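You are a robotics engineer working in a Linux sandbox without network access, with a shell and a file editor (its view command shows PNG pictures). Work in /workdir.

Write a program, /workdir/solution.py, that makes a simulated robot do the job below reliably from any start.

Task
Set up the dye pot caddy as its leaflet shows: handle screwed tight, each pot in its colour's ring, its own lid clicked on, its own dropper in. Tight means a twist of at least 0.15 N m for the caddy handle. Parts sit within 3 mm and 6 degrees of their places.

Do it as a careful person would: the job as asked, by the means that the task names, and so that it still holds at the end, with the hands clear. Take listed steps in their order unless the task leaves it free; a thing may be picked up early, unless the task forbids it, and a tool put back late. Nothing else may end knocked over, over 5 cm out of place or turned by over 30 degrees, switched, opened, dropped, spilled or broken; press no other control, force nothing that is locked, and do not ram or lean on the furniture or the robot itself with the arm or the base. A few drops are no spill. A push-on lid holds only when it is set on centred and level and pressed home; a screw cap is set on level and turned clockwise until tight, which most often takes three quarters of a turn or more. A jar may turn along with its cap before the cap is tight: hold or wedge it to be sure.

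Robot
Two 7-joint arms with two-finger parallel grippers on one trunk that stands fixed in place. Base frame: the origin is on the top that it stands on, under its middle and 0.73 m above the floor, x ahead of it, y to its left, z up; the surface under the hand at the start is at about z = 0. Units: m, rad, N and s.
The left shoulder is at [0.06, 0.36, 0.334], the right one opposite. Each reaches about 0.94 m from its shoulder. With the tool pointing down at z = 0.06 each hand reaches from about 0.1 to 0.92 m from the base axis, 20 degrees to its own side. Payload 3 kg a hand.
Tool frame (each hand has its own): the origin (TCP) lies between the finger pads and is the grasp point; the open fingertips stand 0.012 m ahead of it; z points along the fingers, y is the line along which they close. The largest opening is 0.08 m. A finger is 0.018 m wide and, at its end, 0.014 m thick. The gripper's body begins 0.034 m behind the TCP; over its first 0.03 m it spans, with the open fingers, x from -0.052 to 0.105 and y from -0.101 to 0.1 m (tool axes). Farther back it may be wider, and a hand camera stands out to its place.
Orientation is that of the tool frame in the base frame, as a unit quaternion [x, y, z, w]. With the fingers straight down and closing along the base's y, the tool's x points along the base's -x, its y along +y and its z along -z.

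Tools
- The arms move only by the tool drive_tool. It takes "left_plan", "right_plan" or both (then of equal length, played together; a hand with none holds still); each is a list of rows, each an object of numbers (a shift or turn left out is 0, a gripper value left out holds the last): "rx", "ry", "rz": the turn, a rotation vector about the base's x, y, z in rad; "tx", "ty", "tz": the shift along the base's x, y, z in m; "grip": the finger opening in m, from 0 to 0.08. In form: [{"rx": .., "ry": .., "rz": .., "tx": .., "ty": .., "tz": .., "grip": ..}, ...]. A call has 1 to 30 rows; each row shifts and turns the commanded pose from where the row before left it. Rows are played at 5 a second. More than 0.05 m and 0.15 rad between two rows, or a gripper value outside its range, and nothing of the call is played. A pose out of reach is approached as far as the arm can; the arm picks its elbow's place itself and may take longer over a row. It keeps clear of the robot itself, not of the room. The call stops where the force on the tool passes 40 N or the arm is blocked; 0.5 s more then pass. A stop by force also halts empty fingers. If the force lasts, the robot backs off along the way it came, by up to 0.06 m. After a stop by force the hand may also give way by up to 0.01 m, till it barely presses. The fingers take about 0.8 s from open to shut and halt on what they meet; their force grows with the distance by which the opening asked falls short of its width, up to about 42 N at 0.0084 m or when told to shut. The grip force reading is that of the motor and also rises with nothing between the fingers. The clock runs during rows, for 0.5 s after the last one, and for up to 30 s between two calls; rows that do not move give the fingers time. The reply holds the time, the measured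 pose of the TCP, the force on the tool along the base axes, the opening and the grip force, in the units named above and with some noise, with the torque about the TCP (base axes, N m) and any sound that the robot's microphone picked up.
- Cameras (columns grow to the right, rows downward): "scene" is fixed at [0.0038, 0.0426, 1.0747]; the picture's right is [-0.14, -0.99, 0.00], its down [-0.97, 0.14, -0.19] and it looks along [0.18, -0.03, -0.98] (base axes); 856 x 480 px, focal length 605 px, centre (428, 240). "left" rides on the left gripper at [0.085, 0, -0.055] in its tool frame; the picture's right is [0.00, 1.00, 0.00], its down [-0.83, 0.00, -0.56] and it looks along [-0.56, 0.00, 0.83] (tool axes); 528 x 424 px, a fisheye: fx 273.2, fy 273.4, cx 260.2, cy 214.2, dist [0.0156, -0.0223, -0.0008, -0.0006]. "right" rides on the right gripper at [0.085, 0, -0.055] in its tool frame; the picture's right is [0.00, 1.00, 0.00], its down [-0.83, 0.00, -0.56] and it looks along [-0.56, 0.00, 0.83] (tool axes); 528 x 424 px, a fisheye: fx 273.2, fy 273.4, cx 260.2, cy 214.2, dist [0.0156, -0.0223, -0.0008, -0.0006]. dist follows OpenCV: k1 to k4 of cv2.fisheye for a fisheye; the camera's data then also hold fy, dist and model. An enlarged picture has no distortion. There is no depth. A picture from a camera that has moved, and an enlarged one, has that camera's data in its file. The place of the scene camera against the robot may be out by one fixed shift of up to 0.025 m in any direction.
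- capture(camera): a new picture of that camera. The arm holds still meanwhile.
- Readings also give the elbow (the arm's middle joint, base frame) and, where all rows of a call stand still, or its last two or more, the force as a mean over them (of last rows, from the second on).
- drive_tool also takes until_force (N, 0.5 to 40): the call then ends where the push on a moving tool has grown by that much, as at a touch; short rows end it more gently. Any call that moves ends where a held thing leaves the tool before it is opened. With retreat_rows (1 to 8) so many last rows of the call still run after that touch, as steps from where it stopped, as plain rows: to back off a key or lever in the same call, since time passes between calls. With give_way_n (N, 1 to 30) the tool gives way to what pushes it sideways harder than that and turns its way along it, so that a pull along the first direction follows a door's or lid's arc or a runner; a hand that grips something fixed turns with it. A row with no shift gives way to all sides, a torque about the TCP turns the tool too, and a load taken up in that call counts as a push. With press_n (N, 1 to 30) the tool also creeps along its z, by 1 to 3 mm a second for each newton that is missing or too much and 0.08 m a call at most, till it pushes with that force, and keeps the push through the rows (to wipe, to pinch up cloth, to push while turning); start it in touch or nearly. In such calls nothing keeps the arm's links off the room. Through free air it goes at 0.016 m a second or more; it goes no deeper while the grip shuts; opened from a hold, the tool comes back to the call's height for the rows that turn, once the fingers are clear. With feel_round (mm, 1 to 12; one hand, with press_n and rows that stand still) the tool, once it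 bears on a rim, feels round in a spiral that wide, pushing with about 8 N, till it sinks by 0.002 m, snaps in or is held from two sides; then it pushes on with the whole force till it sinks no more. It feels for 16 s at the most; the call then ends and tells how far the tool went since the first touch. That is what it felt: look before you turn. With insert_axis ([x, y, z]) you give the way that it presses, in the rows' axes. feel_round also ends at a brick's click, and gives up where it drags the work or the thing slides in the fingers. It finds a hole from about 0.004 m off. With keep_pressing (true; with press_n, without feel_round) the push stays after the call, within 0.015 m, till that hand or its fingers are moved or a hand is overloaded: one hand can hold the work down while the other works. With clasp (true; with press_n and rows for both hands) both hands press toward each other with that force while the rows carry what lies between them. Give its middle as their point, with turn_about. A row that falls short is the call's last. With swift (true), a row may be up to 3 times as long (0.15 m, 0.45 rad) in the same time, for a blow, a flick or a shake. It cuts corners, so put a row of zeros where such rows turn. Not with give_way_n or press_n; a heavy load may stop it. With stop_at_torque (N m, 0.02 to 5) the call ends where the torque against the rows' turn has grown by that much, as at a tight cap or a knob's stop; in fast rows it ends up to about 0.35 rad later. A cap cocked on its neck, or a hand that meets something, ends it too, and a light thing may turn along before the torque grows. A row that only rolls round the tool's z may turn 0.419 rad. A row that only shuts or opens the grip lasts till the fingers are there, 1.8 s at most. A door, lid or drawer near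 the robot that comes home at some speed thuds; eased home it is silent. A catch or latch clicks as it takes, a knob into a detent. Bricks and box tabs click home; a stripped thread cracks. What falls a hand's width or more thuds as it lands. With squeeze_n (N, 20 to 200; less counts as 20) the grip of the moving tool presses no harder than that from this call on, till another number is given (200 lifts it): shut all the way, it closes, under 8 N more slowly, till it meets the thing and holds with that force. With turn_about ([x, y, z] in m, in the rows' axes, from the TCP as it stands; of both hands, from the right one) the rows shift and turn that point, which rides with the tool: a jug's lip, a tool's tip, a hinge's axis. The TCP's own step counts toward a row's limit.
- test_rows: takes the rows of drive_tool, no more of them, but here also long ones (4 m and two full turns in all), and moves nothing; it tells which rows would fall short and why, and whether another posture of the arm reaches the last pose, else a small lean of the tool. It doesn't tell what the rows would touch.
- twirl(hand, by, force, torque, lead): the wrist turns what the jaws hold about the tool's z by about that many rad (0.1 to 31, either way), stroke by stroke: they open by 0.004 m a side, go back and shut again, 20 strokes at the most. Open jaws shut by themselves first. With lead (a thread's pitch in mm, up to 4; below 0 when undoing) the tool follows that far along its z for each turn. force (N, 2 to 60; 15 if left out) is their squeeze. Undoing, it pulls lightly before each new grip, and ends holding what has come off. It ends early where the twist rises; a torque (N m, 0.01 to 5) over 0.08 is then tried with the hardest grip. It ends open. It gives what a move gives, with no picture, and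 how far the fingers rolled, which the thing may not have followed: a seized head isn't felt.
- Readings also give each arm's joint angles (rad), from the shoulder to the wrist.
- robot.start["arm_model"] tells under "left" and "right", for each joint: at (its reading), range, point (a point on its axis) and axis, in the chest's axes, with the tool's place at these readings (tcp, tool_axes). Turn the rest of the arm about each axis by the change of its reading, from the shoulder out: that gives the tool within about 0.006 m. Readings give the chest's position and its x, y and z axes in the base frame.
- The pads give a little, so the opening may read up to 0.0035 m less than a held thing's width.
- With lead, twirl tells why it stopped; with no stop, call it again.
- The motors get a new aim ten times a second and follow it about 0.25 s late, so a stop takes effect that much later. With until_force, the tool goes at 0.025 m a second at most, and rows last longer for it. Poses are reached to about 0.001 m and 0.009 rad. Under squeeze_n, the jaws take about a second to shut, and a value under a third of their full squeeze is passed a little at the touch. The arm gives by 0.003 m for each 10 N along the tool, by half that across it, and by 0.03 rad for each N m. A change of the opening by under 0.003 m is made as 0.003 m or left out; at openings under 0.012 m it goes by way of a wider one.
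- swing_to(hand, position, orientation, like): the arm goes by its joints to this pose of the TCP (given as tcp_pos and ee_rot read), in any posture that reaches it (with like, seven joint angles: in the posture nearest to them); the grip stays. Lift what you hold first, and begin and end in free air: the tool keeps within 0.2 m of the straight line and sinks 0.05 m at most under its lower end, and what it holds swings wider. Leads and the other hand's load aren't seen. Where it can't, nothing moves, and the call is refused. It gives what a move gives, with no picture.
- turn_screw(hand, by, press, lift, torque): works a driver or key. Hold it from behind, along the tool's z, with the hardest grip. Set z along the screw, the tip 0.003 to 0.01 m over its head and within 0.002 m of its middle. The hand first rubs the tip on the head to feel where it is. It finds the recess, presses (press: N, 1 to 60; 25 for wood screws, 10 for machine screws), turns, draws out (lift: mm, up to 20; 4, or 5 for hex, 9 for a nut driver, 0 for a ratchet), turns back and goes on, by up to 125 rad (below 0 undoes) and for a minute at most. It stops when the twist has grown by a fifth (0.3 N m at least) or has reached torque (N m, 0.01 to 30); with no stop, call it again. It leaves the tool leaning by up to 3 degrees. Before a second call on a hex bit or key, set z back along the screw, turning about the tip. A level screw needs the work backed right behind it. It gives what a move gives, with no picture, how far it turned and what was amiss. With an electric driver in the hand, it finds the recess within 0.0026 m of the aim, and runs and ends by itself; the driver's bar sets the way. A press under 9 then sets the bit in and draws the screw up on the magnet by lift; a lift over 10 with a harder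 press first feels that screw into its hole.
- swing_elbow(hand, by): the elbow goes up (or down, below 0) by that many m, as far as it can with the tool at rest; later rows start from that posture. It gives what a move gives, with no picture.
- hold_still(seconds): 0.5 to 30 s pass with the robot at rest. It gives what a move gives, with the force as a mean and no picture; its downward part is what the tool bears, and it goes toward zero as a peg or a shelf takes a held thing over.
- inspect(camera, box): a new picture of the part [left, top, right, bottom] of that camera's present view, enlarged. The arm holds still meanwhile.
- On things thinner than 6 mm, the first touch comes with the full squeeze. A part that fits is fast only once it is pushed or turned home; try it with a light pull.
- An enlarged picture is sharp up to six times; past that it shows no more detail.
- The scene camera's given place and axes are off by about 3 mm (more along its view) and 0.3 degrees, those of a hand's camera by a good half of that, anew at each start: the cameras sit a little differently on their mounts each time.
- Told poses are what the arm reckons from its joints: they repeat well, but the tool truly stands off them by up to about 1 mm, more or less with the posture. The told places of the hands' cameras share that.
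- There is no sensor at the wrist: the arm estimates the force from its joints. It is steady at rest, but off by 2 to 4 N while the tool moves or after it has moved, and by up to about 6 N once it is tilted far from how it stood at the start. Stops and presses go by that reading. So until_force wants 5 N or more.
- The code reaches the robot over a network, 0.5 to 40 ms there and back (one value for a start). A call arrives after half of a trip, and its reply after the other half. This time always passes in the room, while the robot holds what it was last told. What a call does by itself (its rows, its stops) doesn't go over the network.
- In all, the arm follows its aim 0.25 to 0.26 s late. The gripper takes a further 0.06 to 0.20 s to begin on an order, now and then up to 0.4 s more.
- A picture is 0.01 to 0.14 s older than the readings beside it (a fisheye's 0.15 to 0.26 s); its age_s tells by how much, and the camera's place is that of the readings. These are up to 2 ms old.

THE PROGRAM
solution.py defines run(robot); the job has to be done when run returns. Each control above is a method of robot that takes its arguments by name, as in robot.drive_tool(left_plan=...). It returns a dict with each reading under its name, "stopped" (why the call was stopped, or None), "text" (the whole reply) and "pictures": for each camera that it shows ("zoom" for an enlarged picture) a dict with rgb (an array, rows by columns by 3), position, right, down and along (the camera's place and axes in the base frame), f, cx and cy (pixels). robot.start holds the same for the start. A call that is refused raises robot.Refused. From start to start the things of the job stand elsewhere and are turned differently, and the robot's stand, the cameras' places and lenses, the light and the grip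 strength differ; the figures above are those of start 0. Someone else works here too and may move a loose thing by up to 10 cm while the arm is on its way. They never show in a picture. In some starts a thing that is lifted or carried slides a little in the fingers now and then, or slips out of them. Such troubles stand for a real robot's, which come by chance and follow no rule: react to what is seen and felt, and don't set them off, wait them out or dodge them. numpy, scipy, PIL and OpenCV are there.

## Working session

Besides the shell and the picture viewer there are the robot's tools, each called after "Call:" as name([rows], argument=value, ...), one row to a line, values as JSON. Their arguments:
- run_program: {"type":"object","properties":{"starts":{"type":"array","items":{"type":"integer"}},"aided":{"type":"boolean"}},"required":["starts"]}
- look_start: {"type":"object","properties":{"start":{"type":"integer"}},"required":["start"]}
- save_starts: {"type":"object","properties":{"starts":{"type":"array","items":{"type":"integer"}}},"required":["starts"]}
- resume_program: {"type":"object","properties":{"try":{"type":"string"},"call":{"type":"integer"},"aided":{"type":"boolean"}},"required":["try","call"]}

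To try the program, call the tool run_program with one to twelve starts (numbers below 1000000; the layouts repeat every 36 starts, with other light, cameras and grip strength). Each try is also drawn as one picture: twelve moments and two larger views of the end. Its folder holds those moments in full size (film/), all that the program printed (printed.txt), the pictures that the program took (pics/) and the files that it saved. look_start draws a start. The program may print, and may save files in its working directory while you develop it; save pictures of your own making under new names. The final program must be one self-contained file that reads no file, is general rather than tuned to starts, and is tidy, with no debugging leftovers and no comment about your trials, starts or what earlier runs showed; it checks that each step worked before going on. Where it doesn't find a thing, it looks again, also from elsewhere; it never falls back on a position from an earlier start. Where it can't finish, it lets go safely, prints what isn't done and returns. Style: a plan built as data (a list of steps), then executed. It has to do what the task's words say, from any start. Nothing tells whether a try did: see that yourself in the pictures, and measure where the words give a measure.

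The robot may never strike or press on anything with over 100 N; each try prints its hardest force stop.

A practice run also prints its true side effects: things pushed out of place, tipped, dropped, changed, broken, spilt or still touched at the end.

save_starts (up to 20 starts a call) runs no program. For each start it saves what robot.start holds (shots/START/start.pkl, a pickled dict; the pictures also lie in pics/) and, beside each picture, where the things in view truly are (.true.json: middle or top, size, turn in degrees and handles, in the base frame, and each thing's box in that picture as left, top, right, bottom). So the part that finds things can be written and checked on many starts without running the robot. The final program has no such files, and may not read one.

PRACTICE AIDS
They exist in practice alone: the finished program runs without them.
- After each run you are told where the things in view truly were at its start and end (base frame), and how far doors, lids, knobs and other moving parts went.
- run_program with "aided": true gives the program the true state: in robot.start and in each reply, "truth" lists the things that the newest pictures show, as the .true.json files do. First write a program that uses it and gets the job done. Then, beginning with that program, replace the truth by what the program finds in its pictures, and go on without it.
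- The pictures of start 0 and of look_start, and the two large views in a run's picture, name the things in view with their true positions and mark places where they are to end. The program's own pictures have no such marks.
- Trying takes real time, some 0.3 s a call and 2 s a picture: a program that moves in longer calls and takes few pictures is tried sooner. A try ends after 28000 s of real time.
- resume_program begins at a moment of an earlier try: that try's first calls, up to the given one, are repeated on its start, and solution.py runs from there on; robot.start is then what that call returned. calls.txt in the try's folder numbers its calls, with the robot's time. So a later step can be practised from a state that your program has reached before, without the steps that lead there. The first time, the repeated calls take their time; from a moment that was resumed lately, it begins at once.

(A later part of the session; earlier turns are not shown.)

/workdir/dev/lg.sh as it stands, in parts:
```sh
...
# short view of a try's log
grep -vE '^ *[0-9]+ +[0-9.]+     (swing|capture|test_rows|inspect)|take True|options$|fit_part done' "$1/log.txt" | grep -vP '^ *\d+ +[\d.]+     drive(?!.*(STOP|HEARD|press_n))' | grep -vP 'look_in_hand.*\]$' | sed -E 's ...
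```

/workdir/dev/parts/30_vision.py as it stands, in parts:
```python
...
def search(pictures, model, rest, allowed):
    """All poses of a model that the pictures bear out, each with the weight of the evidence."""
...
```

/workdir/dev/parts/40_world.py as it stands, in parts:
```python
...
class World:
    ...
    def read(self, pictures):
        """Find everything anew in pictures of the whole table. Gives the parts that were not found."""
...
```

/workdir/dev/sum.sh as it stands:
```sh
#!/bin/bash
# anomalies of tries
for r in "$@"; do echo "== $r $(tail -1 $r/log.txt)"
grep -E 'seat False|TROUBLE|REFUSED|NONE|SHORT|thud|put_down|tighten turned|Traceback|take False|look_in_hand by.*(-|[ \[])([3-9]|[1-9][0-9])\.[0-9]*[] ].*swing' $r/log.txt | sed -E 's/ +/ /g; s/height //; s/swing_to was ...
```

Call:
run_program(starts=[336,337,338,339,340,341,342,343,344,345,346,347])

```text
start 336: the program ran to its end; ended at 820 s after 570 calls; force stops 0; side effects: none; picture: runs/037_start336/film.png
truly, at the start (base frame, m): pot caddy middle [0.387, -0.014, 0.019], turned -82.0 degrees; dye pot middle [0.442, -0.221, 0.029], turned 29.0 degrees; dropper middle [0.428, 0.205, 0.058], turned -111.0 degrees; dye pot middle [0.112, 0.187, 0.029], turned 55.0 degrees; dropper middle [0.461, 0.294, 0.058], turned -111.0 degrees; dye pot middle [0.302, -0.178, 0.029], turned 154.0 degrees; dropper middle [0.41, 0.16, 0.058], turned -111.0 degrees; dye pot middle [0.249, 0.168, 0.029], turned 161.0 degrees; dropper middle [0.445, 0.252, 0.058], turned -111.0 degrees; caddy handle middle [0.162, -0.228, 0.02], turned -42.0 degrees; pot lid middle [0.172, 0.065, 0.011], turned 29.0 degrees; pot lid middle [0.334, -0.272, 0.011], turned 53.0 degrees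; pot lid middle [0.245, 0.393, 0.011], turned 80.0 degrees; pot lid middle [0.325, -0.373, 0.011], turned -148.0 degrees; dye pot caddy leaflet middle [0.625, -0.05, 0.133], turned -90.0 degrees; dropper block middle [0.435, 0.228, 0.02], turned -111.0 degrees
truly, at the end (base frame, m): pot caddy middle [0.386, -0.014, 0.019], turned -81.0 degrees; dye pot middle [0.431, 0.048, 0.037], turned 81.0 degrees; dropper middle [0.431, 0.048, 0.072], turned 174.0 degrees; dye pot middle [0.448, -0.06, 0.037], turned 28.0 degrees; dropper middle [0.447, -0.06, 0.072], turned 160.0 degrees; dye pot middle [0.323, 0.032, 0.037], turned -156.0 degrees; dropper middle [0.324, 0.032, 0.072], turned -35.0 degrees; dye pot middle [0.34, -0.077, 0.037], turned 131.0 degrees; dropper middle [0.339, -0.077, 0.072], turned -65.0 degrees; caddy handle middle [0.386, -0.014, 0.091], turned -125.0 degrees; pot lid middle [0.431, 0.048, 0.068], turned 53.0 degrees; pot lid middle [0.448, -0.06, 0.068], turned 49.0 degrees; pot lid middle [0.323, 0.032, 0.068], turned -65.0 degrees; pot lid middle [0.34, -0.077, 0.068], turned -42.0 degrees
stand the handle on its stud: the fingers met something on the way to the handle
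put the yellow dropper in: the yellow dropper has not stayed in its place
The caddy is set up.

start 337: the program ran to its end; ended at 872 s after 593 calls; force stops 0; side effects: none; picture: runs/037_start337/film.png
truly, at the start (base frame, m): pot caddy middle [0.38, 0.058, 0.019], turned -95.0 degrees; dye pot middle [0.354, -0.275, 0.029], turned 162.0 degrees; dropper middle [0.388, 0.29, 0.058], turned -114.0 degrees; dye pot middle [0.289, 0.355, 0.029], turned -80.0 degrees; dropper middle [0.425, 0.377, 0.058], turned -114.0 degrees; dye pot middle [0.305, -0.146, 0.029], turned -71.0 degrees; dropper middle [0.368, 0.246, 0.058], turned -114.0 degrees; dye pot middle [0.583, 0.354, 0.029], turned 143.0 degrees; dropper middle [0.408, 0.336, 0.058], turned -114.0 degrees; caddy handle middle [0.579, -0.243, 0.02], turned -155.0 degrees; pot lid middle [0.184, 0.158, 0.011], turned -83.0 degrees; pot lid middle [0.156, -0.213, 0.011], turned -114.0 degrees; pot lid middle [0.276, 0.259, 0.011], turned -57.0 degrees; pot lid middle [0.206, 0.004, 0.011], turned 100.0 degrees; dye pot caddy leaflet middle [0.617, 0.078, 0.133], turned -90.0 degrees; dropper block middle [0.397, 0.313, 0.02], turned -114.0 degrees
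truly, at the end (base frame, m): pot caddy middle [0.379, 0.057, 0.019], turned -94.0 degrees; dye pot middle [0.439, 0.109, 0.037], turned 136.0 degrees; dropper middle [0.438, 0.11, 0.072], turned 167.0 degrees; dye pot middle [0.431, -0.002, 0.037], turned -54.0 degrees; dropper middle [0.431, -0.002, 0.072], turned 100.0 degrees; dye pot middle [0.327, 0.116, 0.037], turned -22.0 degrees; dropper middle [0.328, 0.116, 0.072], turned -51.0 degrees; dye pot middle [0.321, 0.006, 0.037], turned -159.0 degrees; dropper middle [0.32, 0.007, 0.072], turned -140.0 degrees; caddy handle middle [0.379, 0.057, 0.091], turned 44.0 degrees; pot lid middle [0.439, 0.109, 0.068], turned -26.0 degrees; pot lid middle [0.431, -0.002, 0.068], turned -155.0 degrees; pot lid middle [0.327, 0.116, 0.068], turned -105.0 degrees; pot lid middle [0.321, 0.006, 0.068], turned 38.0 degrees
stand the handle on its stud: the handle slipped out of the fingers
stand the handle on its stud: the handle slipped out of the fingers
The caddy is set up.

start 338: the program ran to its end; ended at 652 s after 474 calls; force stops 0; side effects: none; picture: runs/037_start338/film.png
truly, at the start (base frame, m): pot caddy middle [0.331, -0.034, 0.019], turned -100.0 degrees; dye pot middle [0.465, -0.213, 0.029], turned -44.0 degrees; dropper middle [0.417, 0.212, 0.058], turned -123.0 degrees; dye pot middle [0.343, 0.427, 0.029], turned -6.0 degrees; dropper middle [0.467, 0.292, 0.058], turned -123.0 degrees; dye pot middle [0.164, 0.017, 0.029], turned -92.0 degrees; dropper middle [0.39, 0.171, 0.058], turned -123.0 degrees; dye pot middle [0.22, 0.139, 0.029], turned -157.0 degrees; dropper middle [0.443, 0.254, 0.058], turned -123.0 degrees; caddy handle middle [0.34, -0.186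, 0.02], turned 0.0 degrees; pot lid middle [0.091, 0.152, 0.011], turned 19.0 degrees; pot lid middle [0.112, -0.171, 0.011], turned 96.0 degrees; pot lid middle [0.229, 0.348, 0.011], turned 38.0 degrees; pot lid middle [0.227, -0.207, 0.011], turned -94.0 degrees; dye pot caddy leaflet middle [0.626, 0.001, 0.133], turned -90.0 degrees; white two-by-three brick middle [0.353, 0.651, 0.012], turned 88.0 degrees
truly, at the end (base frame, m): pot caddy middle [0.33, -0.034, 0.019], turned -98.0 degrees; dye pot middle [0.393, 0.012, 0.037], turned -106.0 degrees; dropper middle [0.393, 0.012, 0.072], turned -161.0 degrees; dye pot middle [0.377, -0.097, 0.037], turned -112.0 degrees; dropper middle [0.377, -0.097, 0.072], turned 101.0 degrees; dye pot middle [0.283, 0.028, 0.037], turned 27.0 degrees; dropper middle [0.283, 0.028, 0.072], turned -71.0 degrees; dye pot middle [0.267, -0.081, 0.037], turned 164.0 degrees; dropper middle [0.267, -0.081, 0.072], turned 146.0 degrees; caddy handle middle [0.33, -0.034, 0.091], turned -47.0 degrees; pot lid middle [0.393, 0.012, 0.068], turned 84.0 degrees; pot lid middle [0.377, -0.097, 0.068], turned 58.0 degrees; pot lid middle [0.283, 0.028, 0.068], turned -121.0 degrees; pot lid middle [0.267, -0.081, 0.068], turned 46.0 degrees
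The caddy is set up.

start 339: the program ran to its end; ended at 806 s after 568 calls; force stops 0; side effects: none; picture: runs/037_start339/film.png
truly, at the start (base frame, m): pot caddy middle [0.283, 0.094, 0.019], turned -98.0 degrees; dye pot middle [0.347, -0.099, 0.029], turned 2.0 degrees; dropper middle [0.394, 0.301, 0.058], turned -93.0 degrees; dye pot middle [0.542, 0.407, 0.029], turned -45.0 degrees; dropper middle [0.398, 0.395, 0.058], turned -93.0 degrees; dye pot middle [0.08, 0.099, 0.029], turned 50.0 degrees; dropper middle [0.392, 0.252, 0.058], turned -93.0 degrees; dye pot middle [0.297, 0.386, 0.029], turned -6.0 degrees; dropper middle [0.396, 0.35, 0.058], turned -93.0 degrees; caddy handle middle [0.326, -0.241, 0.02], turned 86.0 degrees; pot lid middle [0.294, 0.262, 0.011], turned -26.0 degrees; pot lid middle [0.151, -0.082, 0.011], turned -120.0 degrees; pot lid middle [0.326, 0.52, 0.011], turned -121.0 degrees; pot lid middle [0.264, -0.089, 0.011], turned -28.0 degrees; dye pot caddy leaflet middle [0.541, 0.073, 0.133], turned -89.0 degrees; dropper block middle [0.394, 0.325, 0.02], turned -93.0 degrees
truly, at the end (base frame, m): pot caddy middle [0.283, 0.093, 0.019], turned -96.0 degrees; dye pot middle [0.345, 0.141, 0.037], turned 33.0 degrees; dropper middle [0.345, 0.141, 0.072], turned -122.0 degrees; dye pot middle [0.332, 0.031, 0.037], turned 150.0 degrees; dropper middle [0.332, 0.031, 0.072], turned -92.0 degrees; dye pot middle [0.235, 0.154, 0.037], turned 96.0 degrees; dye pot middle [0.223, 0.044, 0.037], turned -161.0 degrees; dropper middle [0.223, 0.045, 0.072], turned -107.0 degrees; caddy handle middle [0.283, 0.093, 0.091], turned 7.0 degrees; pot lid middle [0.345, 0.141, 0.068],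 turned 118.0 degrees; pot lid middle [0.332, 0.031, 0.068], turned -142.0 degrees; pot lid middle [0.235, 0.154, 0.068], turned 143.0 degrees; pot lid middle [0.223, 0.044, 0.068], turned 95.0 degrees
click the yellow lid on: the yellow lid is not where it was
The caddy is set up.

start 340: the program ran to its end; ended at 713 s after 506 calls; force stops 0; side effects: none; picture: runs/037_start340/film.png
truly, at the start (base frame, m): pot caddy middle [0.369, -0.099, 0.019], turned -178.0 degrees; dye pot middle [0.357, -0.365, 0.029], turned 138.0 degrees; dropper middle [0.379, 0.107, 0.058], turned -72.0 degrees; dye pot middle [0.206, 0.267, 0.029], turned 83.0 degrees; dropper middle [0.348, 0.196, 0.058], turned -72.0 degrees; dye pot middle [0.34, -0.286, 0.029], turned 95.0 degrees; dropper middle [0.394, 0.061, 0.058], turned -72.0 degrees; dye pot middle [0.504, 0.158, 0.029], turned 171.0 degrees; dropper middle [0.363, 0.154, 0.058], turned -72.0 degrees; caddy handle middle [0.479, -0.416, 0.02], turned 158.0 degrees; pot lid middle [0.232, 0.08, 0.011], turned 50.0 degrees; pot lid middle [0.452, -0.341, 0.011], turned -173.0 degrees; pot lid middle [0.161, -0.066, 0.011], turned -119.0 degrees; pot lid middle [0.189, -0.19, 0.011], turned -144.0 degrees; dropper block middle [0.37, 0.129, 0.02], turned -72.0 degrees; dye pot caddy leaflet middle [0.62, -0.127, 0.133], turned -88.0 degrees
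truly, at the end (base frame, m): pot caddy middle [0.367, -0.096, 0.019], turned -178.0 degrees; dye pot middle [0.425, -0.149, 0.037], turned 157.0 degrees; dropper middle [0.425, -0.149, 0.072], turned 5.0 degrees; dye pot middle [0.313, -0.154, 0.037], turned 47.0 degrees; dropper middle [0.313, -0.154, 0.072], turned 170.0 degrees; dye pot middle [0.42, -0.04, 0.037], turned 143.0 degrees; dropper middle [0.421, -0.04, 0.072], turned -55.0 degrees; dye pot middle [0.31, -0.044, 0.037], turned 98.0 degrees; dropper middle [0.31, -0.044, 0.072], turned 35.0 degrees; caddy handle middle [0.367, -0.096, 0.091], turned 72.0 degrees; pot lid middle [0.425, -0.149, 0.068], turned 74.0 degrees; pot lid middle [0.313, -0.154, 0.068], turned 31.0 degrees; pot lid middle [0.42, -0.04, 0.068], turned -19.0 degrees; pot lid middle [0.31, -0.044, 0.068], turned -97.0 degrees
stand the handle on its stud: the handle is not where it was
The caddy is set up.

start 341: the program ran to its end; ended at 609 s after 446 calls; force stops 0; side effects: none; picture: runs/037_start341/film.png
truly, at the start (base frame, m): pot caddy middle [0.225, -0.012, 0.019], turned -104.0 degrees; dye pot middle [0.297, -0.198, 0.029], turned -18.0 degrees; dropper middle [0.33, 0.315, 0.058], turned -83.0 degrees; dye pot middle [0.268, 0.19, 0.029], turned 0.0 degrees; dropper middle [0.316, 0.408, 0.058], turned -83.0 degrees; dye pot middle [0.541, -0.319, 0.029], turned -66.0 degrees; dropper middle [0.336, 0.267, 0.058], turned -83.0 degrees; dye pot middle [0.111, 0.18, 0.029], turned -43.0 degrees; dropper middle [0.323, 0.364, 0.058], turned -83.0 degrees; caddy handle middle [0.525, -0.2, 0.02], turned 161.0 degrees; pot lid middle [0.423, 0.011, 0.011], turned 41.0 degrees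; pot lid middle [0.407, -0.152, 0.011], turned 90.0 degrees; pot lid middle [0.232, 0.335, 0.011], turned 138.0 degrees; pot lid middle [0.18, -0.225, 0.011], turned -53.0 degrees; dye pot caddy leaflet middle [0.603, 0.076, 0.133], turned -90.0 degrees; dropper block middle [0.325, 0.339, 0.02], turned -83.0 degrees
truly, at the end (base frame, m): pot caddy middle [0.227, -0.013, 0.019], turned -103.0 degrees; dye pot middle [0.292, 0.027, 0.037], turned -84.0 degrees; dropper middle [0.292, 0.027, 0.072], turned -14.0 degrees; dye pot middle [0.267, -0.079, 0.037], turned 69.0 degrees; dropper middle [0.267, -0.078, 0.072], turned -28.0 degrees; dye pot middle [0.185, 0.054, 0.037], turned -41.0 degrees; dropper middle [0.186, 0.054, 0.072], turned -51.0 degrees; dye pot middle [0.16, -0.054, 0.037], turned 155.0 degrees; dropper middle [0.16, -0.054, 0.072], turned -149.0 degrees; caddy handle middle [0.227, -0.013, 0.091], turned -88.0 degrees; pot lid middle [0.292, 0.027, 0.068], turned 80.0 degrees; pot lid middle [0.267, -0.079, 0.068], turned 85.0 degrees; pot lid middle [0.185, 0.054, 0.068], turned 179.0 degrees; pot lid middle [0.16, -0.054, 0.068], turned 19.0 degrees
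The caddy is set up.

start 342: the program ran to its end; ended at 788 s after 562 calls; force stops 0; side effects: none; picture: runs/037_start342/film.png
truly, at the start (base frame, m): pot caddy middle [0.333, -0.014, 0.019], turned 7.0 degrees; dye pot middle [0.262, -0.34, 0.029], turned 115.0 degrees; dropper middle [0.419, 0.214, 0.058], turned -103.0 degrees; dye pot middle [0.286, 0.162, 0.029], turned -84.0 degrees; dropper middle [0.438, 0.307, 0.058], turned -103.0 degrees; dye pot middle [0.395, -0.255, 0.029], turned -80.0 degrees; dropper middle [0.409, 0.167, 0.058], turned -103.0 degrees; dye pot middle [0.288, 0.301, 0.029], turned 142.0 degrees; dropper middle [0.429, 0.263, 0.058], turned -103.0 degrees; caddy handle middle [0.429, -0.173, 0.02], turned 180.0 degrees; pot lid middle [0.538, 0.292, 0.011], turned 100.0 degrees; pot lid middle [0.293, -0.202, 0.011], turned -92.0 degrees; dye pot caddy leaflet middle [0.611, -0.035, 0.133], turned -89.0 degrees; dropper block middle [0.423, 0.238, 0.02], turned -103.0 degrees
truly, at the end (base frame, m): pot caddy middle [0.332, -0.013, 0.019], turned 7.0 degrees; dye pot middle [0.27, 0.035, 0.037], turned 167.0 degrees; dropper middle [0.269, 0.036, 0.072], turned -174.0 degrees; dye pot middle [0.379, 0.048, 0.037], turned -23.0 degrees; dropper middle [0.378, 0.048, 0.072], turned 2.0 degrees; dye pot middle [0.283, -0.074, 0.037], turned 33.0 degrees; dropper middle [0.283, -0.074, 0.072], turned -51.0 degrees; dye pot middle [0.392, -0.061, 0.037], turned -160.0 degrees; dropper middle [0.391, -0.061, 0.072], turned -36.0 degrees; caddy handle middle [0.332, -0.013, 0.091], turned -44.0 degrees; pot lid middle [0.27, 0.035, 0.068], turned 165.0 degrees; pot lid middle [0.379, 0.048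, 0.068], turned 19.0 degrees; pot lid middle [0.283, -0.074, 0.068], turned -27.0 degrees; pot lid middle [0.392, -0.061, 0.068], turned -147.0 degrees
click the blue lid on: the blue lid is not where it was
put the red dropper in: the red dropper slipped out of the fingers
The caddy is set up.

start 343: the program ran to its end; ended at 1468 s after 861 calls; force stops 0; side effects: none; picture: runs/037_start343/film.png
truly, at the start (base frame, m): pot caddy middle [0.243, -0.09, 0.019], turned -85.0 degrees; dye pot middle [0.44, -0.395, 0.029], turned -18.0 degrees; dropper middle [0.402, 0.01, 0.058], turned -93.0 degrees; dye pot middle [0.294, 0.119, 0.029], turned -155.0 degrees; dropper middle [0.406, 0.104, 0.058], turned -93.0 degrees; dye pot middle [0.43, -0.303, 0.029], turned 8.0 degrees; dropper middle [0.4, -0.039, 0.058], turned -93.0 degrees; dye pot middle [0.072, 0.132, 0.029], turned 58.0 degrees; dropper middle [0.404, 0.059, 0.058], turned -93.0 degrees; caddy handle middle [0.434, -0.207, 0.02], turned 174.0 degrees; pot lid middle [0.233, -0.267, 0.011], turned 41.0 degrees; pot lid middle [0.279, -0.448, 0.011], turned 116.0 degrees; pot lid middle [0.172, 0.169, 0.011], turned 144.0 degrees; pot lid middle [0.178, -0.419, 0.011], turned -34.0 degrees; dye pot caddy leaflet middle [0.624, -0.11, 0.133], turned -90.0 degrees; plunger middle [0.42, -0.625, 0.063], turned 90.0 degrees
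truly, at the end (base frame, m): pot caddy middle [0.241, -0.087, 0.019], turned -84.0 degrees; dropper middle [0.402, 0.01, 0.058], turned -93.0 degrees; dropper middle [0.406, 0.104, 0.058], turned -93.0 degrees; dye pot middle [0.18, -0.039, 0.037], turned 34.0 degrees; dropper middle [0.4, -0.039, 0.058], turned -93.0 degrees; dye pot middle [0.503, -0.101, 0.024], turned 171.0 degrees; dropper middle [0.404, 0.059, 0.058], turned -93.0 degrees; pot lid middle [0.233, -0.267, 0.011], turned 41.0 degrees; pot lid middle [0.279, -0.448, 0.011], turned 116.0 degrees; pot lid middle [0.172, 0.169, 0.011], turned 144.0 degrees; pot lid middle [0.178, -0.419, 0.011], turned -34.0 degrees
stand the handle on its stud: the handle slipped out of the fingers
set the yellow pot in its ring: something has been moved
set the blue pot in its ring: the blue pot slipped out of the fingers
set the blue pot in its ring: the blue pot cannot be taken so that it fits its place
set the blue pot in its ring: the blue pot cannot be taken so that it fits its place
set the blue pot in its ring: the blue pot cannot be taken so that it fits its place
set the blue pot in its ring: the blue pot cannot be taken so that it fits its place
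set the blue pot in its ring: the blue pot cannot be taken so that it fits its place
set the blue pot in its ring: the blue pot cannot be taken so that it fits its place
set the blue pot in its ring: the blue pot cannot be taken so that it fits its place
set the blue pot in its ring: the blue pot cannot be taken so that it fits its place
NOT DONE: set the blue pot in its ring
NOT DONE: click the red lid on
NOT DONE: click the yellow lid on
NOT DONE: click the green lid on
NOT DONE: click the blue lid on
NOT DONE: put the red dropper in
NOT DONE: put the yellow dropper in
NOT DONE: put the green dropper in
NOT DONE: put the blue dropper in

start 344: the program ran to its end; ended at 602 s after 451 calls; force stops 0; side effects: none; picture: runs/037_start344/film.png
truly, at the start (base frame, m): pot caddy middle [0.368, -0.016, 0.019], turned -81.0 degrees; dye pot middle [0.463, -0.178, 0.029], turned -156.0 degrees; dropper middle [0.437, 0.229, 0.058], turned -90.0 degrees; dye pot middle [0.531, 0.403, 0.029], turned 112.0 degrees; dropper middle [0.435, 0.324, 0.058], turned -90.0 degrees; dye pot middle [0.231, -0.378, 0.029], turned -67.0 degrees; dropper middle [0.437, 0.181, 0.058], turned -90.0 degrees; dye pot middle [0.24, 0.365, 0.029], turned -75.0 degrees; dropper middle [0.436, 0.279, 0.058], turned -90.0 degrees; caddy handle middle [0.488, -0.313, 0.02], turned 121.0 degrees; pot lid middle [0.186, 0.075, 0.011], turned 155.0 degrees; pot lid middle [0.373, -0.263, 0.011], turned -12.0 degrees; pot lid middle [0.338, 0.216, 0.011], turned -67.0 degrees; pot lid middle [0.172, -0.245, 0.011], turned -104.0 degrees; dye pot caddy leaflet middle [0.624, -0.01, 0.133], turned -90.0 degrees; dropper block middle [0.435, 0.253, 0.02], turned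 -90.0 degrees
truly, at the end (base frame, m): pot caddy middle [0.368, -0.015, 0.019], turned -80.0 degrees; dye pot middle [0.413, 0.049, 0.037], turned -93.0 degrees; dropper middle [0.414, 0.049, 0.072], turned -6.0 degrees; dye pot middle [0.43, -0.061, 0.037], turned 49.0 degrees; dropper middle [0.429, -0.061, 0.072], turned 160.0 degrees; dye pot middle [0.304, 0.03, 0.037], turned 18.0 degrees; dropper middle [0.304, 0.029, 0.072], turned -155.0 degrees; dye pot middle [0.323, -0.079, 0.037], turned -132.0 degrees; dropper middle [0.323, -0.08, 0.072], turned -80.0 degrees; caddy handle middle [0.368, -0.015, 0.091], turned -107.0 degrees; pot lid middle [0.413, 0.049, 0.068], turned 158.0 degrees; pot lid middle [0.43, -0.061, 0.068], turned -17.0 degrees; pot lid middle [0.304, 0.03, 0.068], turned -103.0 degrees; pot lid middle [0.323, -0.079, 0.068], turned 18.0 degrees
The caddy is set up.

start 345: the program ran to its end; ended at 694 s after 493 calls; force stops 0; side effects: none; picture: runs/037_start345/film.png
truly, at the start (base frame, m): pot caddy middle [0.337, 0.143, 0.019], turned -76.0 degrees; dye pot middle [0.241, -0.185, 0.029], turned 164.0 degrees; dropper middle [0.429, 0.397, 0.058], turned -83.0 degrees; dye pot middle [0.147, 0.206, 0.029], turned 170.0 degrees; dropper middle [0.416, 0.491, 0.058], turned -83.0 degrees; dye pot middle [0.311, -0.065, 0.029], turned -180.0 degrees; dropper middle [0.435, 0.349, 0.058], turned -83.0 degrees; dye pot middle [0.209, 0.406, 0.029], turned 67.0 degrees; dropper middle [0.422, 0.446, 0.058], turned -83.0 degrees; caddy handle middle [0.139, -0.192, 0.02], turned 91.0 degrees; pot lid middle [0.318, 0.455, 0.011], turned 111.0 degrees; pot lid middle [0.41, -0.123, 0.011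], turned 6.0 degrees; pot lid middle [0.298, 0.56, 0.011], turned -118.0 degrees; pot lid middle [0.127, -0.059, 0.011], turned 16.0 degrees; dye pot caddy leaflet middle [0.574, 0.14, 0.133], turned -90.0 degrees; dropper block middle [0.424, 0.421, 0.02], turned -83.0 degrees
truly, at the end (base frame, m): pot caddy middle [0.337, 0.143, 0.019], turned -74.0 degrees; dye pot middle [0.375, 0.21, 0.037], turned 144.0 degrees; dropper middle [0.376, 0.211, 0.072], turned -8.0 degrees; dye pot middle [0.404, 0.105, 0.037], turned 156.0 degrees; dropper middle [0.404, 0.105, 0.072], turned 113.0 degrees; dye pot middle [0.269, 0.181, 0.037], turned -134.0 degrees; dropper middle [0.269, 0.18, 0.072], turned -112.0 degrees; dye pot middle [0.298, 0.075, 0.037], turned 0.0 degrees; dropper middle [0.299, 0.075, 0.072], turned -171.0 degrees; caddy handle middle [0.337, 0.143, 0.091], turned -146.0 degrees; pot lid middle [0.375, 0.21, 0.068], turned 121.0 degrees; pot lid middle [0.404, 0.105, 0.068], turned 14.0 degrees; pot lid middle [0.269, 0.181, 0.068], turned -18.0 degrees; pot lid middle [0.298, 0.075, 0.068], turned -105.0 degrees
The caddy is set up.

start 346: the program ran to its end; ended at 575 s after 432 calls; force stops 0; side effects: none; picture: runs/037_start346/film.png
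truly, at the start (base frame, m): pot caddy middle [0.362, -0.055, 0.019], turned -88.0 degrees; dye pot middle [0.451, -0.359, 0.029], turned -18.0 degrees; dropper middle [0.42, 0.142, 0.058], turned -60.0 degrees; dye pot middle [0.294, 0.271, 0.029], turned -88.0 degrees; dropper middle [0.371, 0.222, 0.058], turned -60.0 degrees; dye pot middle [0.199, -0.075, 0.029], turned 18.0 degrees; dropper middle [0.444, 0.1, 0.058], turned -60.0 degrees; dye pot middle [0.185, 0.222, 0.029], turned -149.0 degrees; dropper middle [0.394, 0.184, 0.058], turned -60.0 degrees; caddy handle middle [0.356, -0.243, 0.02], turned -103.0 degrees; pot lid middle [0.122, 0.095, 0.011], turned 146.0 degrees; pot lid middle [0.29, -0.388, 0.011], turned 98.0 degrees; pot lid middle [0.218, 0.119, 0.011], turned -4.0 degrees; pot lid middle [0.107, -0.078, 0.011], turned 11.0 degrees; dye pot caddy leaflet middle [0.602, -0.101, 0.133], turned -92.0 degrees; dropper block middle [0.406, 0.162, 0.02], turned -60.0 degrees
truly, at the end (base frame, m): pot caddy middle [0.363, -0.055, 0.019], turned -88.0 degrees; dye pot middle [0.416, 0.001, 0.037], turned 51.0 degrees; dropper middle [0.416, 0.001, 0.072], turned -80.0 degrees; dye pot middle [0.419, -0.108, 0.037], turned 95.0 degrees; dropper middle [0.419, -0.108, 0.072], turned 175.0 degrees; dropper middle [0.306, -0.002, 0.072], turned -133.0 degrees; dye pot middle [0.31, -0.112, 0.037], turned 172.0 degrees; dropper middle [0.31, -0.113, 0.072], turned -110.0 degrees; caddy handle middle [0.363, -0.055, 0.093], turned 167.0 degrees; pot lid middle [0.416, 0.001, 0.068], turned 140.0 degrees; pot lid middle [0.419, -0.108, 0.068], turned 18.0 degrees; pot lid middle [0.306, -0.002, 0.068], turned 126.0 degrees; pot lid middle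 [0.31, -0.112, 0.068], turned -50.0 degrees
The caddy is set up.

start 347: the program ran to its end; ended at 606 s after 442 calls; force stops 0; side effects: none; picture: runs/037_start347/film.png
truly, at the start (base frame, m): pot caddy middle [0.347, -0.038, 0.019], turned -112.0 degrees; dye pot middle [0.61, -0.293, 0.029], turned 48.0 degrees; dropper middle [0.465, 0.252, 0.058], turned -91.0 degrees; dye pot middle [0.353, 0.169, 0.029], turned -104.0 degrees; dropper middle [0.466, 0.346, 0.058], turned -91.0 degrees; dye pot middle [0.158, -0.112, 0.029], turned -164.0 degrees; dropper middle [0.464, 0.204, 0.058], turned -91.0 degrees; dye pot middle [0.241, 0.184, 0.029], turned 145.0 degrees; dropper middle [0.465, 0.301, 0.058], turned -91.0 degrees; caddy handle middle [0.279, -0.253, 0.02], turned -96.0 degrees; pot lid middle [0.374, 0.265, 0.011], turned 125.0 degrees; pot lid middle [0.36, -0.355, 0.011], turned 168.0 degrees; pot lid middle [0.286, 0.361, 0.011], turned 16.0 degrees; pot lid middle [0.451, -0.286, 0.011], turned -163.0 degrees; dropper block middle [0.464, 0.276, 0.02], turned -91.0 degrees; dye pot caddy leaflet middle [0.613, 0.009, 0.133], turned -89.0 degrees
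truly, at the end (base frame, m): pot caddy middle [0.347, -0.038, 0.019], turned -110.0 degrees; dye pot middle [0.419, -0.005, 0.037], turned 164.0 degrees; dropper middle [0.419, -0.004, 0.072], turned -134.0 degrees; dye pot middle [0.379, -0.108, 0.037], turned -96.0 degrees; dropper middle [0.379, -0.109, 0.072], turned 128.0 degrees; dropper middle [0.314, 0.032, 0.072], turned -164.0 degrees; dye pot middle [0.277, -0.071, 0.037], turned -137.0 degrees; dropper middle [0.277, -0.072, 0.072], turned -111.0 degrees; caddy handle middle [0.347, -0.038, 0.091], turned 55.0 degrees; pot lid middle [0.419, -0.005, 0.068], turned -97.0 degrees; pot lid middle [0.379, -0.108, 0.068], turned 141.0 degrees; pot lid middle [0.314, 0.032, 0.068], turned 160.0 degrees; pot lid middle [0.277, -0.071, 0.068], turned 88.0 degrees
The caddy is set up.
```

```bash
cd /workdir; awk '/tighten ====/{f=1} f{print} /tighten turned/{exit}' runs/037_start346/log.txt | sed -E 's/ +/ /g; s/; the commanded pose is now the measured one//; s/stopped in //; s/\(right hand\)//; s/the torque grew by the amount asked/TQ/' | cut -c1-200; for r in runs/02[3-8]* runs/03[027]*; do echo -n "$(grep -o 'tighten turned [0-9.]*' $r/log.txt 2>/dev/null| cut -d' ' -f3 | tr '\n' ' ')"; done
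```

```text
 82 119.7 tighten ==========
 82 119.7 fit_part ========== handle
 82 119.7 fit_part done 
 83 119.7 test_rows l 
 83 119.7 take_stance left yaw -88 tilt 0 roll 0 cost 0.04 q [ 0.76 0.04 0.18 2.31 -0.01 0.79 -0.59] 
 84 119.7 inspect l {'box': [148, 17, 370, 239]} 
 84 119.7 look_at_caddy [ 0.3631 -0.055 0.0004] -87.9 score 0.89
 85 122.0 drive l [ 0.0002 0.0008 -0.043 0.0014 -0.0014 0.0031] -> p [ 0.3633 -0.0553 0.1842] F [-1. 1. 1.] gap 0.0599 
 86 125.0 drive l [-0.0002 0.0003 -0.0398 -0.0028 -0.0001 -0.0054] {'until_force': 9} -> p [ 0.3634 -0.0553 0.1442] F [-1. 0. 1.] gap 0.0599 
 87 126.1 drive l [0 0 0 0 0 0] -> p [ 0.3634 -0.0553 0.1442] F [-1. 0. 1.] gap 0.0498 
 88 128.1 drive l [0. 0. 0. 0. 0. 2.2] -> p [ 0.3631 -0.0553 0.1445] F [-1. -0. 0.] gap 0.0498 
 89 129.9 drive l [0 0 0 0 0 0] {'squeeze_n': 200} -> p [ 0.3631 -0.0552 0.1445] F [-1. -0. 0.] gap 0.0347 
 90 131.6 drive l [0 0 0 0 0 0] {'press_n': 12} -> p [ 0.3632 -0.0553 0.1445] F [-4. 3. 10.] gap 0.0347 
 91 136.2 drive l [ 0. 0. 0. 0. 0. -4.5] {'press_n': 12, 'stop_at_torque': 0.3} -> p [ 0.3618 -0.0553 0.143 ] F [-7. 6. 15.] gap 0.0347 tq [-0.14, 0.0, 0.16]
 92 137.3 drive l [0. 0. 0.0039 0. 0. 0. ] -> p [ 0.3618 -0.0553 0.143 ] F [-4. 2. 2.] gap 0.0347 
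 93 138.6 drive l [0 0 0 0 0 0] -> p [ 0.3627 -0.0556 0.1423] F [-1. -0. 1.] gap 0.0498 
 94 141.8 drive l [0. 0. 0. 0. 0. 4.4] -> p [ 0.363 -0.0552 0.1427] F [-0. 0. 1.] gap 0.0498 
 95 143.2 drive l [ 0.0001 0.0002 0.0017 -0.0014 -0.0025 -0. ] -> p [ 0.3629 -0.055 0.144 ] F [-0. 0. 0.] gap 0.0498 
 96 145.6 drive l [0 0 0 0 0 0] {'squeeze_n': 200} -> p [ 0.3626 -0.0549 0.1439] F [-0. -0. 0.] gap 0.0347 
 97 147.3 drive l [0 0 0 0 0 0] {'press_n': 12} -> p [ 0.3628 -0.0551 0.1438] F [-4. 5. 11.] gap 0.0347 
 98 152.6 drive l [ 0. 0. 0. 0. 0. -4.5] {'press_n': 12, 'stop_at_torque': 0.3} -> p [ 0.362 -0.0552 0.1424] F [-8. 5. 11.] gap 0.0347 tq [-0.32, -0.07, -0.05]
 99 153.8 drive l [0. 0. 0.0027 0. 0. 0. ] -> p [ 0.3621 -0.0552 0.1424] F [-6. 2. 4.] gap 0.0347 
 100 156.3 drive l [0 0 0 0 0 0] -> p [ 0.3622 -0.0551 0.1415] F [-1. -1. -0.] gap 0.0498 
 101 159.4 drive l [0. 0. 0. 0. 0. 4.4] -> p [ 0.3631 -0.0551 0.14 ] F [-1. 0. -0.] gap 0.0498 
 102 160.8 drive l [ 0. 0.0001 0.0044 0.0034 0.0029 -0. ] -> p [ 0.3629 -0.0549 0.1445] F [-0. 0. -0.] gap 0.0498 
 103 162.6 drive l [0 0 0 0 0 0] {'squeeze_n': 200} -> p [ 0.3631 -0.055 0.1445] F [-1. 1. 0.] gap 0.035 
 104 164.3 drive l [0 0 0 0 0 0] {'press_n': 12} -> p [ 0.3632 -0.0552 0.1444] F [-4. 5. 12.] gap 0.035 
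 105 166.4 drive l [ 0. 0. 0. 0. 0. -4.5] {'press_n': 12, 'stop_at_torque': 0.3} -> p [ 0.363 -0.0562 0.144 ] F [-2. -1. 0.] gap 0.035 STOP: row 7 (left hand): TQ tq [-0.07, -0.14, 0.18]
 106 167.6 drive l [0 0 0 0 0 0] -> p [ 0.3631 -0.0561 0.1439] F [-2. -1. -0.] gap 0.0498 
 107 168.9 drive l [ 0. 0.0011 0.0005 0.0032 0.0032 -0. ] -> p [ 0.3634 -0.0552 0.1441] F [-2. -1. -0.] gap 0.0498 
 108 170.3 drive l [0 0 0 0 0 0] {'squeeze_n': 200} -> p [ 0.3634 -0.0555 0.1451] F [-3. -1. 2.] gap 0.0347 
 109 172.0 drive l [0 0 0 0 0 0] {'press_n': 12} -> p [ 0.3634 -0.0555 0.1451] F [-6. 0. 11.] gap 0.0347 
 110 178.6 drive l [ 0. 0. 0. 0. 0. -1.] {'press_n': 12, 'stop_at_torque': 0.3} -> p [ 0.3628 -0.0561 0.1441] F [-1. 1. 0.] gap 0.035 STOP: row 18 (left hand): TQ tq [-0.27, 0.04, 0.31]
 111 179.7 drive l [0 0 0 0 0 0] -> p [ 0.3628 -0.0561 0.1441] F [-0. 0. -0.] gap 0.0498 
 112 181.1 drive l [0. 0. 0. 0. 0. 0.2] -> p [ 0.3627 -0.056 0.1438] F [-1. 0. -0.] gap 0.0498 
 113 182.4 drive l [ 0.0004 0.001 0.0006 -0.0015 0.0013 -0. ] -> p [ 0.3632 -0.0551 0.1447] F [-0. 0. -0.] gap 0.0498 
 114 183.7 drive l [0 0 0 0 0 0] {'squeeze_n': 200} -> p [ 0.363 -0.0552 0.1447] F [-2. -0. -0.] gap 0.0347 
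 115 185.4 drive l [0 0 0 0 0 0] {'press_n': 12} -> p [ 0.3631 -0.0553 0.1447] F [-4. 4. 12.] gap 0.0347 
 116 187.6 drive l [ 0. 0. 0. 0. 0. -0.2] {'press_n': 12, 'stop_at_torque': 0.8999999999999999} -> p [ 0.3631 -0.0553 0.1446] F [-4. 3. 10.] gap 0.0347 tq [-0.18, 0.08, 0.11]
 117 188.7 drive l [0. 0. 0.0025 0. 0. 0. ] -> p [ 0.3631 -0.0552 0.1446] F [-3. 2. 6.] gap 0.0347 
 118 190.3 drive l [0 0 0 0 0 0] -> p [ 0.363 -0.0552 0.1446] F [-1. 0. 1.] gap 0.0498 
 119 192.0 drive l [0. 0. 0.08 0. 0. 0. ] -> p [ 0.3632 -0.0547 0.2227] F [-1. -1. -1.] gap 0.0498 
 120 192.0 inspect l {'box': [142, 18, 365, 241]} 
 120 192.0 look_at_caddy [ 0.3631 -0.0546 0.0005] -87.8 score 0.89
 120 192.0 tighten turned 10.8 
18.9 18.0 18.8 18.0 17.8 17.6 18.8 18.6 18.1 9.8 17.5 18.5 18.0 18.7 18.4 18.7 17.7 17.7 18.0 19.9 17.8 18.2 18.8 18.5 18.9 18.8 17.4 17.9 18.2 19.0 18.7 18.9 17.4 17.6 18.1 18.8 19.0 17.7 17.8 18.6 18.2 18.3 18.6 18.5 17.3 17.7 17.9 17.5 17.7 18.8 18.8 18.2 18.6 18.2 19.0 19.1 19.1 18.4 18.9 17.8 10.8 18.3 
```

```bash
cd /workdir; W=110 dev/sum.sh runs/037* | sed -E 's/[0-9]+ test_rows [lr] SHORT[^|]*\|//g; s/[0-9]+ travel TROUBLE the arm does not take[^|]*\|/P|/g' | cut -c1-900
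```

```text
== runs/037_start336  566  819.9 END cpu 111
34 REFUSED it found no way there|35 REFUSED it found no way there|36 REFUSED it found no way there|37 REFUSED it found no way there|43 take TROUBLE the fingers met something on the way to the handle|86 put_down [ 0.48 -0.3697 0. ] lean 0|178 tighten turned 18.8 |438 check_home TROUBLE the yellow dropper has not stayed in its place score 0.69 0.77|
== runs/037_start337  593  871.9 END cpu 125
46 put_down [ 0.5 -0.2613 0. ] lean 0|48 travel TROUBLE the handle slipped out of the fingers|93 put_down [ 0.433 -0.2615 0.022 ] lean 92|114 glide TROUBLE the handle slipped out of the fingers|184 look_in_hand by [ 1.3 0.2 -3.5] swing 0.4 lean 91.6 score 0.79 0.73 0.37 0.33 0.30 0.16 0.13 0.86|184 put_down [ 0.5 -0.2422 0. ] lean 0|270 tighten turned 18.2 |360 look_in_hand by [1.4 0. 3.9] swing -0.1 lean 0.0 score 0.70 0.89 0.88 0.62 0.49 0.48 0.41 0.51|
== runs/037_start338  474  651.5 END cpu 78
42 put_down [ 0.293 -0.3012 0.022 ] lean 92|64 put_down [ 0.36 -0.3012 0. ] lean 0|151 tighten turned 18.6 |
== runs/037_start339  567  806.4 END cpu 106
41 put_down [ 0.38 -0.2501 0. ] lean 0|41 REFUSED it found no way there|141 tighten turned 18.2 |221 seat False 12.0 mm, off [0.1 0.5] |298 look_at TROUBLE the yellow lid is not where it was score 0.09|335 put_down [ 0.34 -0.2101 0. ] lean 0|387 put_down [ 0.34 -0.2101 0. ] lean 0|
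== runs/037_start340  505  713.2 END cpu 92
41 put_down [ 0.413 -0.491 0.022] lean 92|57 look_at TROUBLE the handle is not where it was score 0.14 0.16|102 put_down [ 0.48 -0.4912 0. ] lean 0|102 REFUSED it found no way there|190 tighten turned 19.0 |214 seat False 11.2 mm, off [1.2 0.6] |
== runs/037_start341  446  609.3 END cpu 67
45 put_down [0.4 0.1556 0. ] lean 0|132 tighten turned 19.1 |380 look_in_hand by [-0.7 -0. -3.5] swing -0.6 lean 0.7 score 0.67 0.64 0.36 0.36 0.33 0.32 0.15 0.74|
== runs/037_start342  562  788.2 END cpu 107
41 put_down [ 0.393 -0.3777 0.022 ] lean 92|63 put_down [ 0.46 -0.3777 0. ] lean 0|152 tighten turned 19.1 |217 look_in_hand by [0.6 0.1 3.9] swing -0.3 lean 0.4 score 0.65 0.92 0.86 0.78 0.67 0.55 0.53 0.66|256 seat False 12.0 mm, off [ 0.8 -0.1] |356 look_at TROUBLE the blue lid is not where it was score 0.10|426 glide TROUBLE the red dropper slipped out of the fingers|
== runs/037_start343  861 1467.6 END cpu 324
45 glide TROUBLE the handle slipped out of the fingers|93 put_down [0.38 0.2486 0. ] lean 0|189 tighten turned 18.4 |221 check_surroundings TROUBLE something has been moved|294 seat False 10.7 mm, off [-0.5 -0.9] |326 put_down [ 0.4 -0.2713 0. ] lean 0|354 swing l dq 0.80 -> p [ 0.3713 -0.181 0.2712] F [-1. 0. 2.] gap 0.0346 STOP: stopped (left hand): the held |354 travel TROUBLE the blue pot slipped out of the fingers|390 fit_part TROUBLE the blue pot cannot be taken so that it fits its place|P|457 fit_part TROUBLE the blue pot cannot be taken so that it fits its place|P|524 fit_part TROUBLE the blue pot cannot be taken so that it fits its place|P|591 fit_part TROUBLE the blue pot cannot be taken so that it fits its place|P|658 fit_part TROUBLE the blue pot cannot be taken so that it fits its place|P|725 fit_part TROUBLE the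 blue pot cannot be taken so that it fits its place|P|792 fit_p
== runs/037_start344  450  601.5 END cpu 59
46 put_down [ 0.48 -0.3502 0. ] lean 0|46 REFUSED it found no way there|138 tighten turned 18.9 |
== runs/037_start345  491  694.3 END cpu 77
41 put_down [ 0.54 -0.2005 0. ] lean 0|42 REFUSED it found no way there|43 REFUSED it found no way there|P|142 tighten turned 17.8 |312 put_down [ 0.34 -0.0805 0. ] lean 0|
== runs/037_start346  432  574.7 END cpu 71
44 put_down [ 0.36 -0.2598 0. ] lean 0|120 tighten turned 10.8 |
== runs/037_start347  441  605.7 END cpu 72
46 put_down [ 0.28 -0.233 0. ] lean 0|46 REFUSED it found no way there|131 tighten turned 18.3 |
```

```bash
cd /workdir; python - <<'E'
import glob,re
for r in sorted(glob.glob('runs/02[3-8]*')+glob.glob('runs/03[027]*')):
    try: L=open(r+'/log.txt').read().split('\n')
    except: continue
    out=[]
    for l in L:
        if 'stop_at_torque' in l and ' drive ' in l:
            a=float(re.search(r'\[([^]]*)\]',l).group(1).split()[5]); m=re.search(r'stopped in row (\d+)',l); tq=float(l.split('tq [')[1].rstrip('] ').split(',')[2])
            out.append('%.1f%s(%+.2f)'%(-a,'S'+m.group(1) if m else '',tq))
        if 'tighten turned' in l: out.append('= '+l.split('turned ')[1].split()[0])
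    n=sum('S' in o for o in out)
    if n!=2 or '037' in r: print(r[5:],*out)
E
grep -l "tighten turned 9.8" runs/*/log.txt
```

```text
023_start13 4.5(+0.27) 4.5(-0.02) 4.5S19(+0.16) 0.6(+0.00) 4.2(-0.09) 2.8S10(-0.11) 1.0S3(-0.02) = 18.0
024_start112
024_start115
024_start117
024_start118
024_start119
024_start120
024_start123
024_start127
024_start137
024_start139
024_start142
024_start143
025_start151 4.5(-0.04) 4.5(+0.04) 4.5(+0.02) 4.5S9(+0.01) 1.0(-0.02) 1.9(-0.01) 2.8S7(-0.18) 1.0S2(-0.28) = 17.8
025_start154 4.5(+0.03) 4.5(+0.15) 4.5S6(+0.02) 1.0(+0.06) 4.5(+0.02) 2.6(+0.10) 2.8S5(-0.10) 1.0S3(-0.11) = 17.6
025_start156 4.5(-0.11) 4.5(-0.11) 4.5(-0.19) 4.0S18(-0.06) 0.9(-0.08) 2.8S5(-0.20) 1.0S2(-0.23) = 18.6
025_start173 4.5(-0.04) 4.5(-0.03) 4.5S3(+0.13) 4.5(-0.04) 4.5(+0.07) 4.5S6(-0.11) 1.0S3(-0.06) = 9.8
025_start178 4.5(+0.15) 4.5(+0.07) 4.5S19(+0.08) 0.7(+0.13) 4.5(+0.17) 2.8S7(-0.11) 1.0S2(-0.02) = 17.5
028_start234 4.5(+0.12) 4.5(-0.01) 4.5S14(+0.12) 1.0(+0.17) 4.2(-0.02) 2.8S16(-0.02) 1.0S3(-0.05) = 18.9
028_start236 4.5S15(+0.08) 1.0(+0.10) 4.5(-0.03) 4.5(-0.01) 4.0(+0.04) 2.8S16(+0.03) 1.0S3(-0.33) = 18.8
028_start237 4.5(+0.12) 4.5(+0.01) 4.5S6(-0.07) 1.0(-0.02) 4.5(-0.11) 2.8(+0.14) 2.8S4(-0.21) 1.0S3(-0.21) = 17.4
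028_start240
028_start241 4.5(+0.03) 4.5(+0.06) 4.5(+0.04) 3.8(+0.00) 2.8S4(+0.21) 1.0(+0.19) 2.8S3(-0.02) 1.0S3(-0.11) = 19.0
030_start318 4.5(-0.11) 4.5(-0.14) 4.5(-0.20) 4.5S12(-0.10) 1.0(-0.07) 1.0(-0.08) 2.8S9(-0.29) 1.0S3(-0.29) = 18.1
030_start319 4.5(+0.04) 4.5S17(+0.07) 1.0(+0.03) 4.5(+0.14) 3.6(+0.08) 2.8S16(-0.09) 1.0S2(-0.03) = 18.8
030_start320 4.5S10(-0.04) 1.0(-0.06) 4.5(-0.09) 4.5(+0.06) 4.5(-0.15) 0.9(-0.29) 2.8S17(-0.02) 1.0S3(-0.04) = 19.0
030_start321 4.5S8(+0.21) 1.0(+0.14) 4.5(+0.16) 4.5(-0.03) 4.5(-0.01) 2.1(+0.08) 2.8S6(-0.05) 1.0S3(-0.01) = 17.7
032_start325 4.5(+0.00) 4.5S15(-0.03) 1.0(-0.15) 4.5(+0.09) 4.4(-0.09) 2.8S14(-0.17) 1.0S2(-0.22) = 18.6
032_start332 4.5(-0.14) 4.5S10(-0.20) 1.0(-0.19) 4.5(-0.12) 4.5(-0.06) 1.8(-0.24) 2.8S9(-0.25) 1.0S2(-0.32) = 17.9
037_start336 4.5(-0.03) 4.5(-0.05) 4.5(+0.12) 4.0(+0.04) 2.8S12(-0.07) 1.0S7(+0.00) 0.2(+0.48) = 18.8
037_start337 4.5(+0.16) 4.5(+0.04) 4.5(-0.06) 4.4(-0.06) 2.8S10(-0.10) 1.0S2(+0.07) 0.2(+0.72) = 18.2
037_start338 4.5(-0.21) 4.5(-0.13) 4.5(-0.05) 4.2(-0.26) 2.8S13(-0.31) 1.0S2(-0.24) 0.2(+0.21) = 18.6
037_start339 4.5(-0.07) 4.5(-0.10) 4.5S6(+0.10) 1.0(-0.07) 4.5(-0.02) 2.3(-0.01) 2.8S8(-0.05) 1.0S4(-0.24) 0.2(+0.24) = 18.2
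037_start340 4.5(+0.07) 4.5(-0.06) 4.5(+0.01) 3.9(+0.25) 2.8S14(-0.01) 1.0S3(-0.12) 0.2(+0.68) = 19.0
037_start341 4.5(+0.08) 4.5(-0.07) 4.5(+0.01) 3.9(+0.06) 2.8S16(-0.10) 1.0S3(-0.01) 0.2(+0.25) = 19.1
037_start342 4.5(-0.10) 4.5(-0.10) 4.5(+0.02) 3.9(+0.00) 2.8S16(-0.06) 1.0S4(-0.34) 0.2(+0.46) = 19.1
037_start343 4.5(+0.01) 4.5S3(+0.17) 1.0(+0.19) 4.5(+0.17) 4.5(-0.13) 3.2(-0.01) 2.8S12(-0.02) 1.0S3(+0.09) 0.2(+0.84) = 18.4
037_start344 4.5(-0.09) 4.5(-0.04) 4.5(-0.13) 4.0(-0.01) 2.8S14(-0.09) 1.0S3(-0.11) 0.2(+0.08) = 18.9
037_start345 4.5(-0.11) 4.5(+0.01) 4.5(-0.09) 4.5S3(-0.16) 1.0(+0.00) 3.3(+0.05) 2.8S6(-0.14) 1.0S4(-0.16) 0.2(+0.02) = 17.8
037_start346 4.5(+0.16) 4.5(-0.05) 4.5S7(+0.18) 1.0S18(+0.31) 0.2(+0.11) = 10.8
037_start347 4.5(+0.12) 4.5(+0.09) 4.5(+0.10) 4.3(+0.02) 2.8S11(-0.03) 1.0S3(+0.05) 0.2(+0.40) = 18.3
runs/025_start173/log.txt
```

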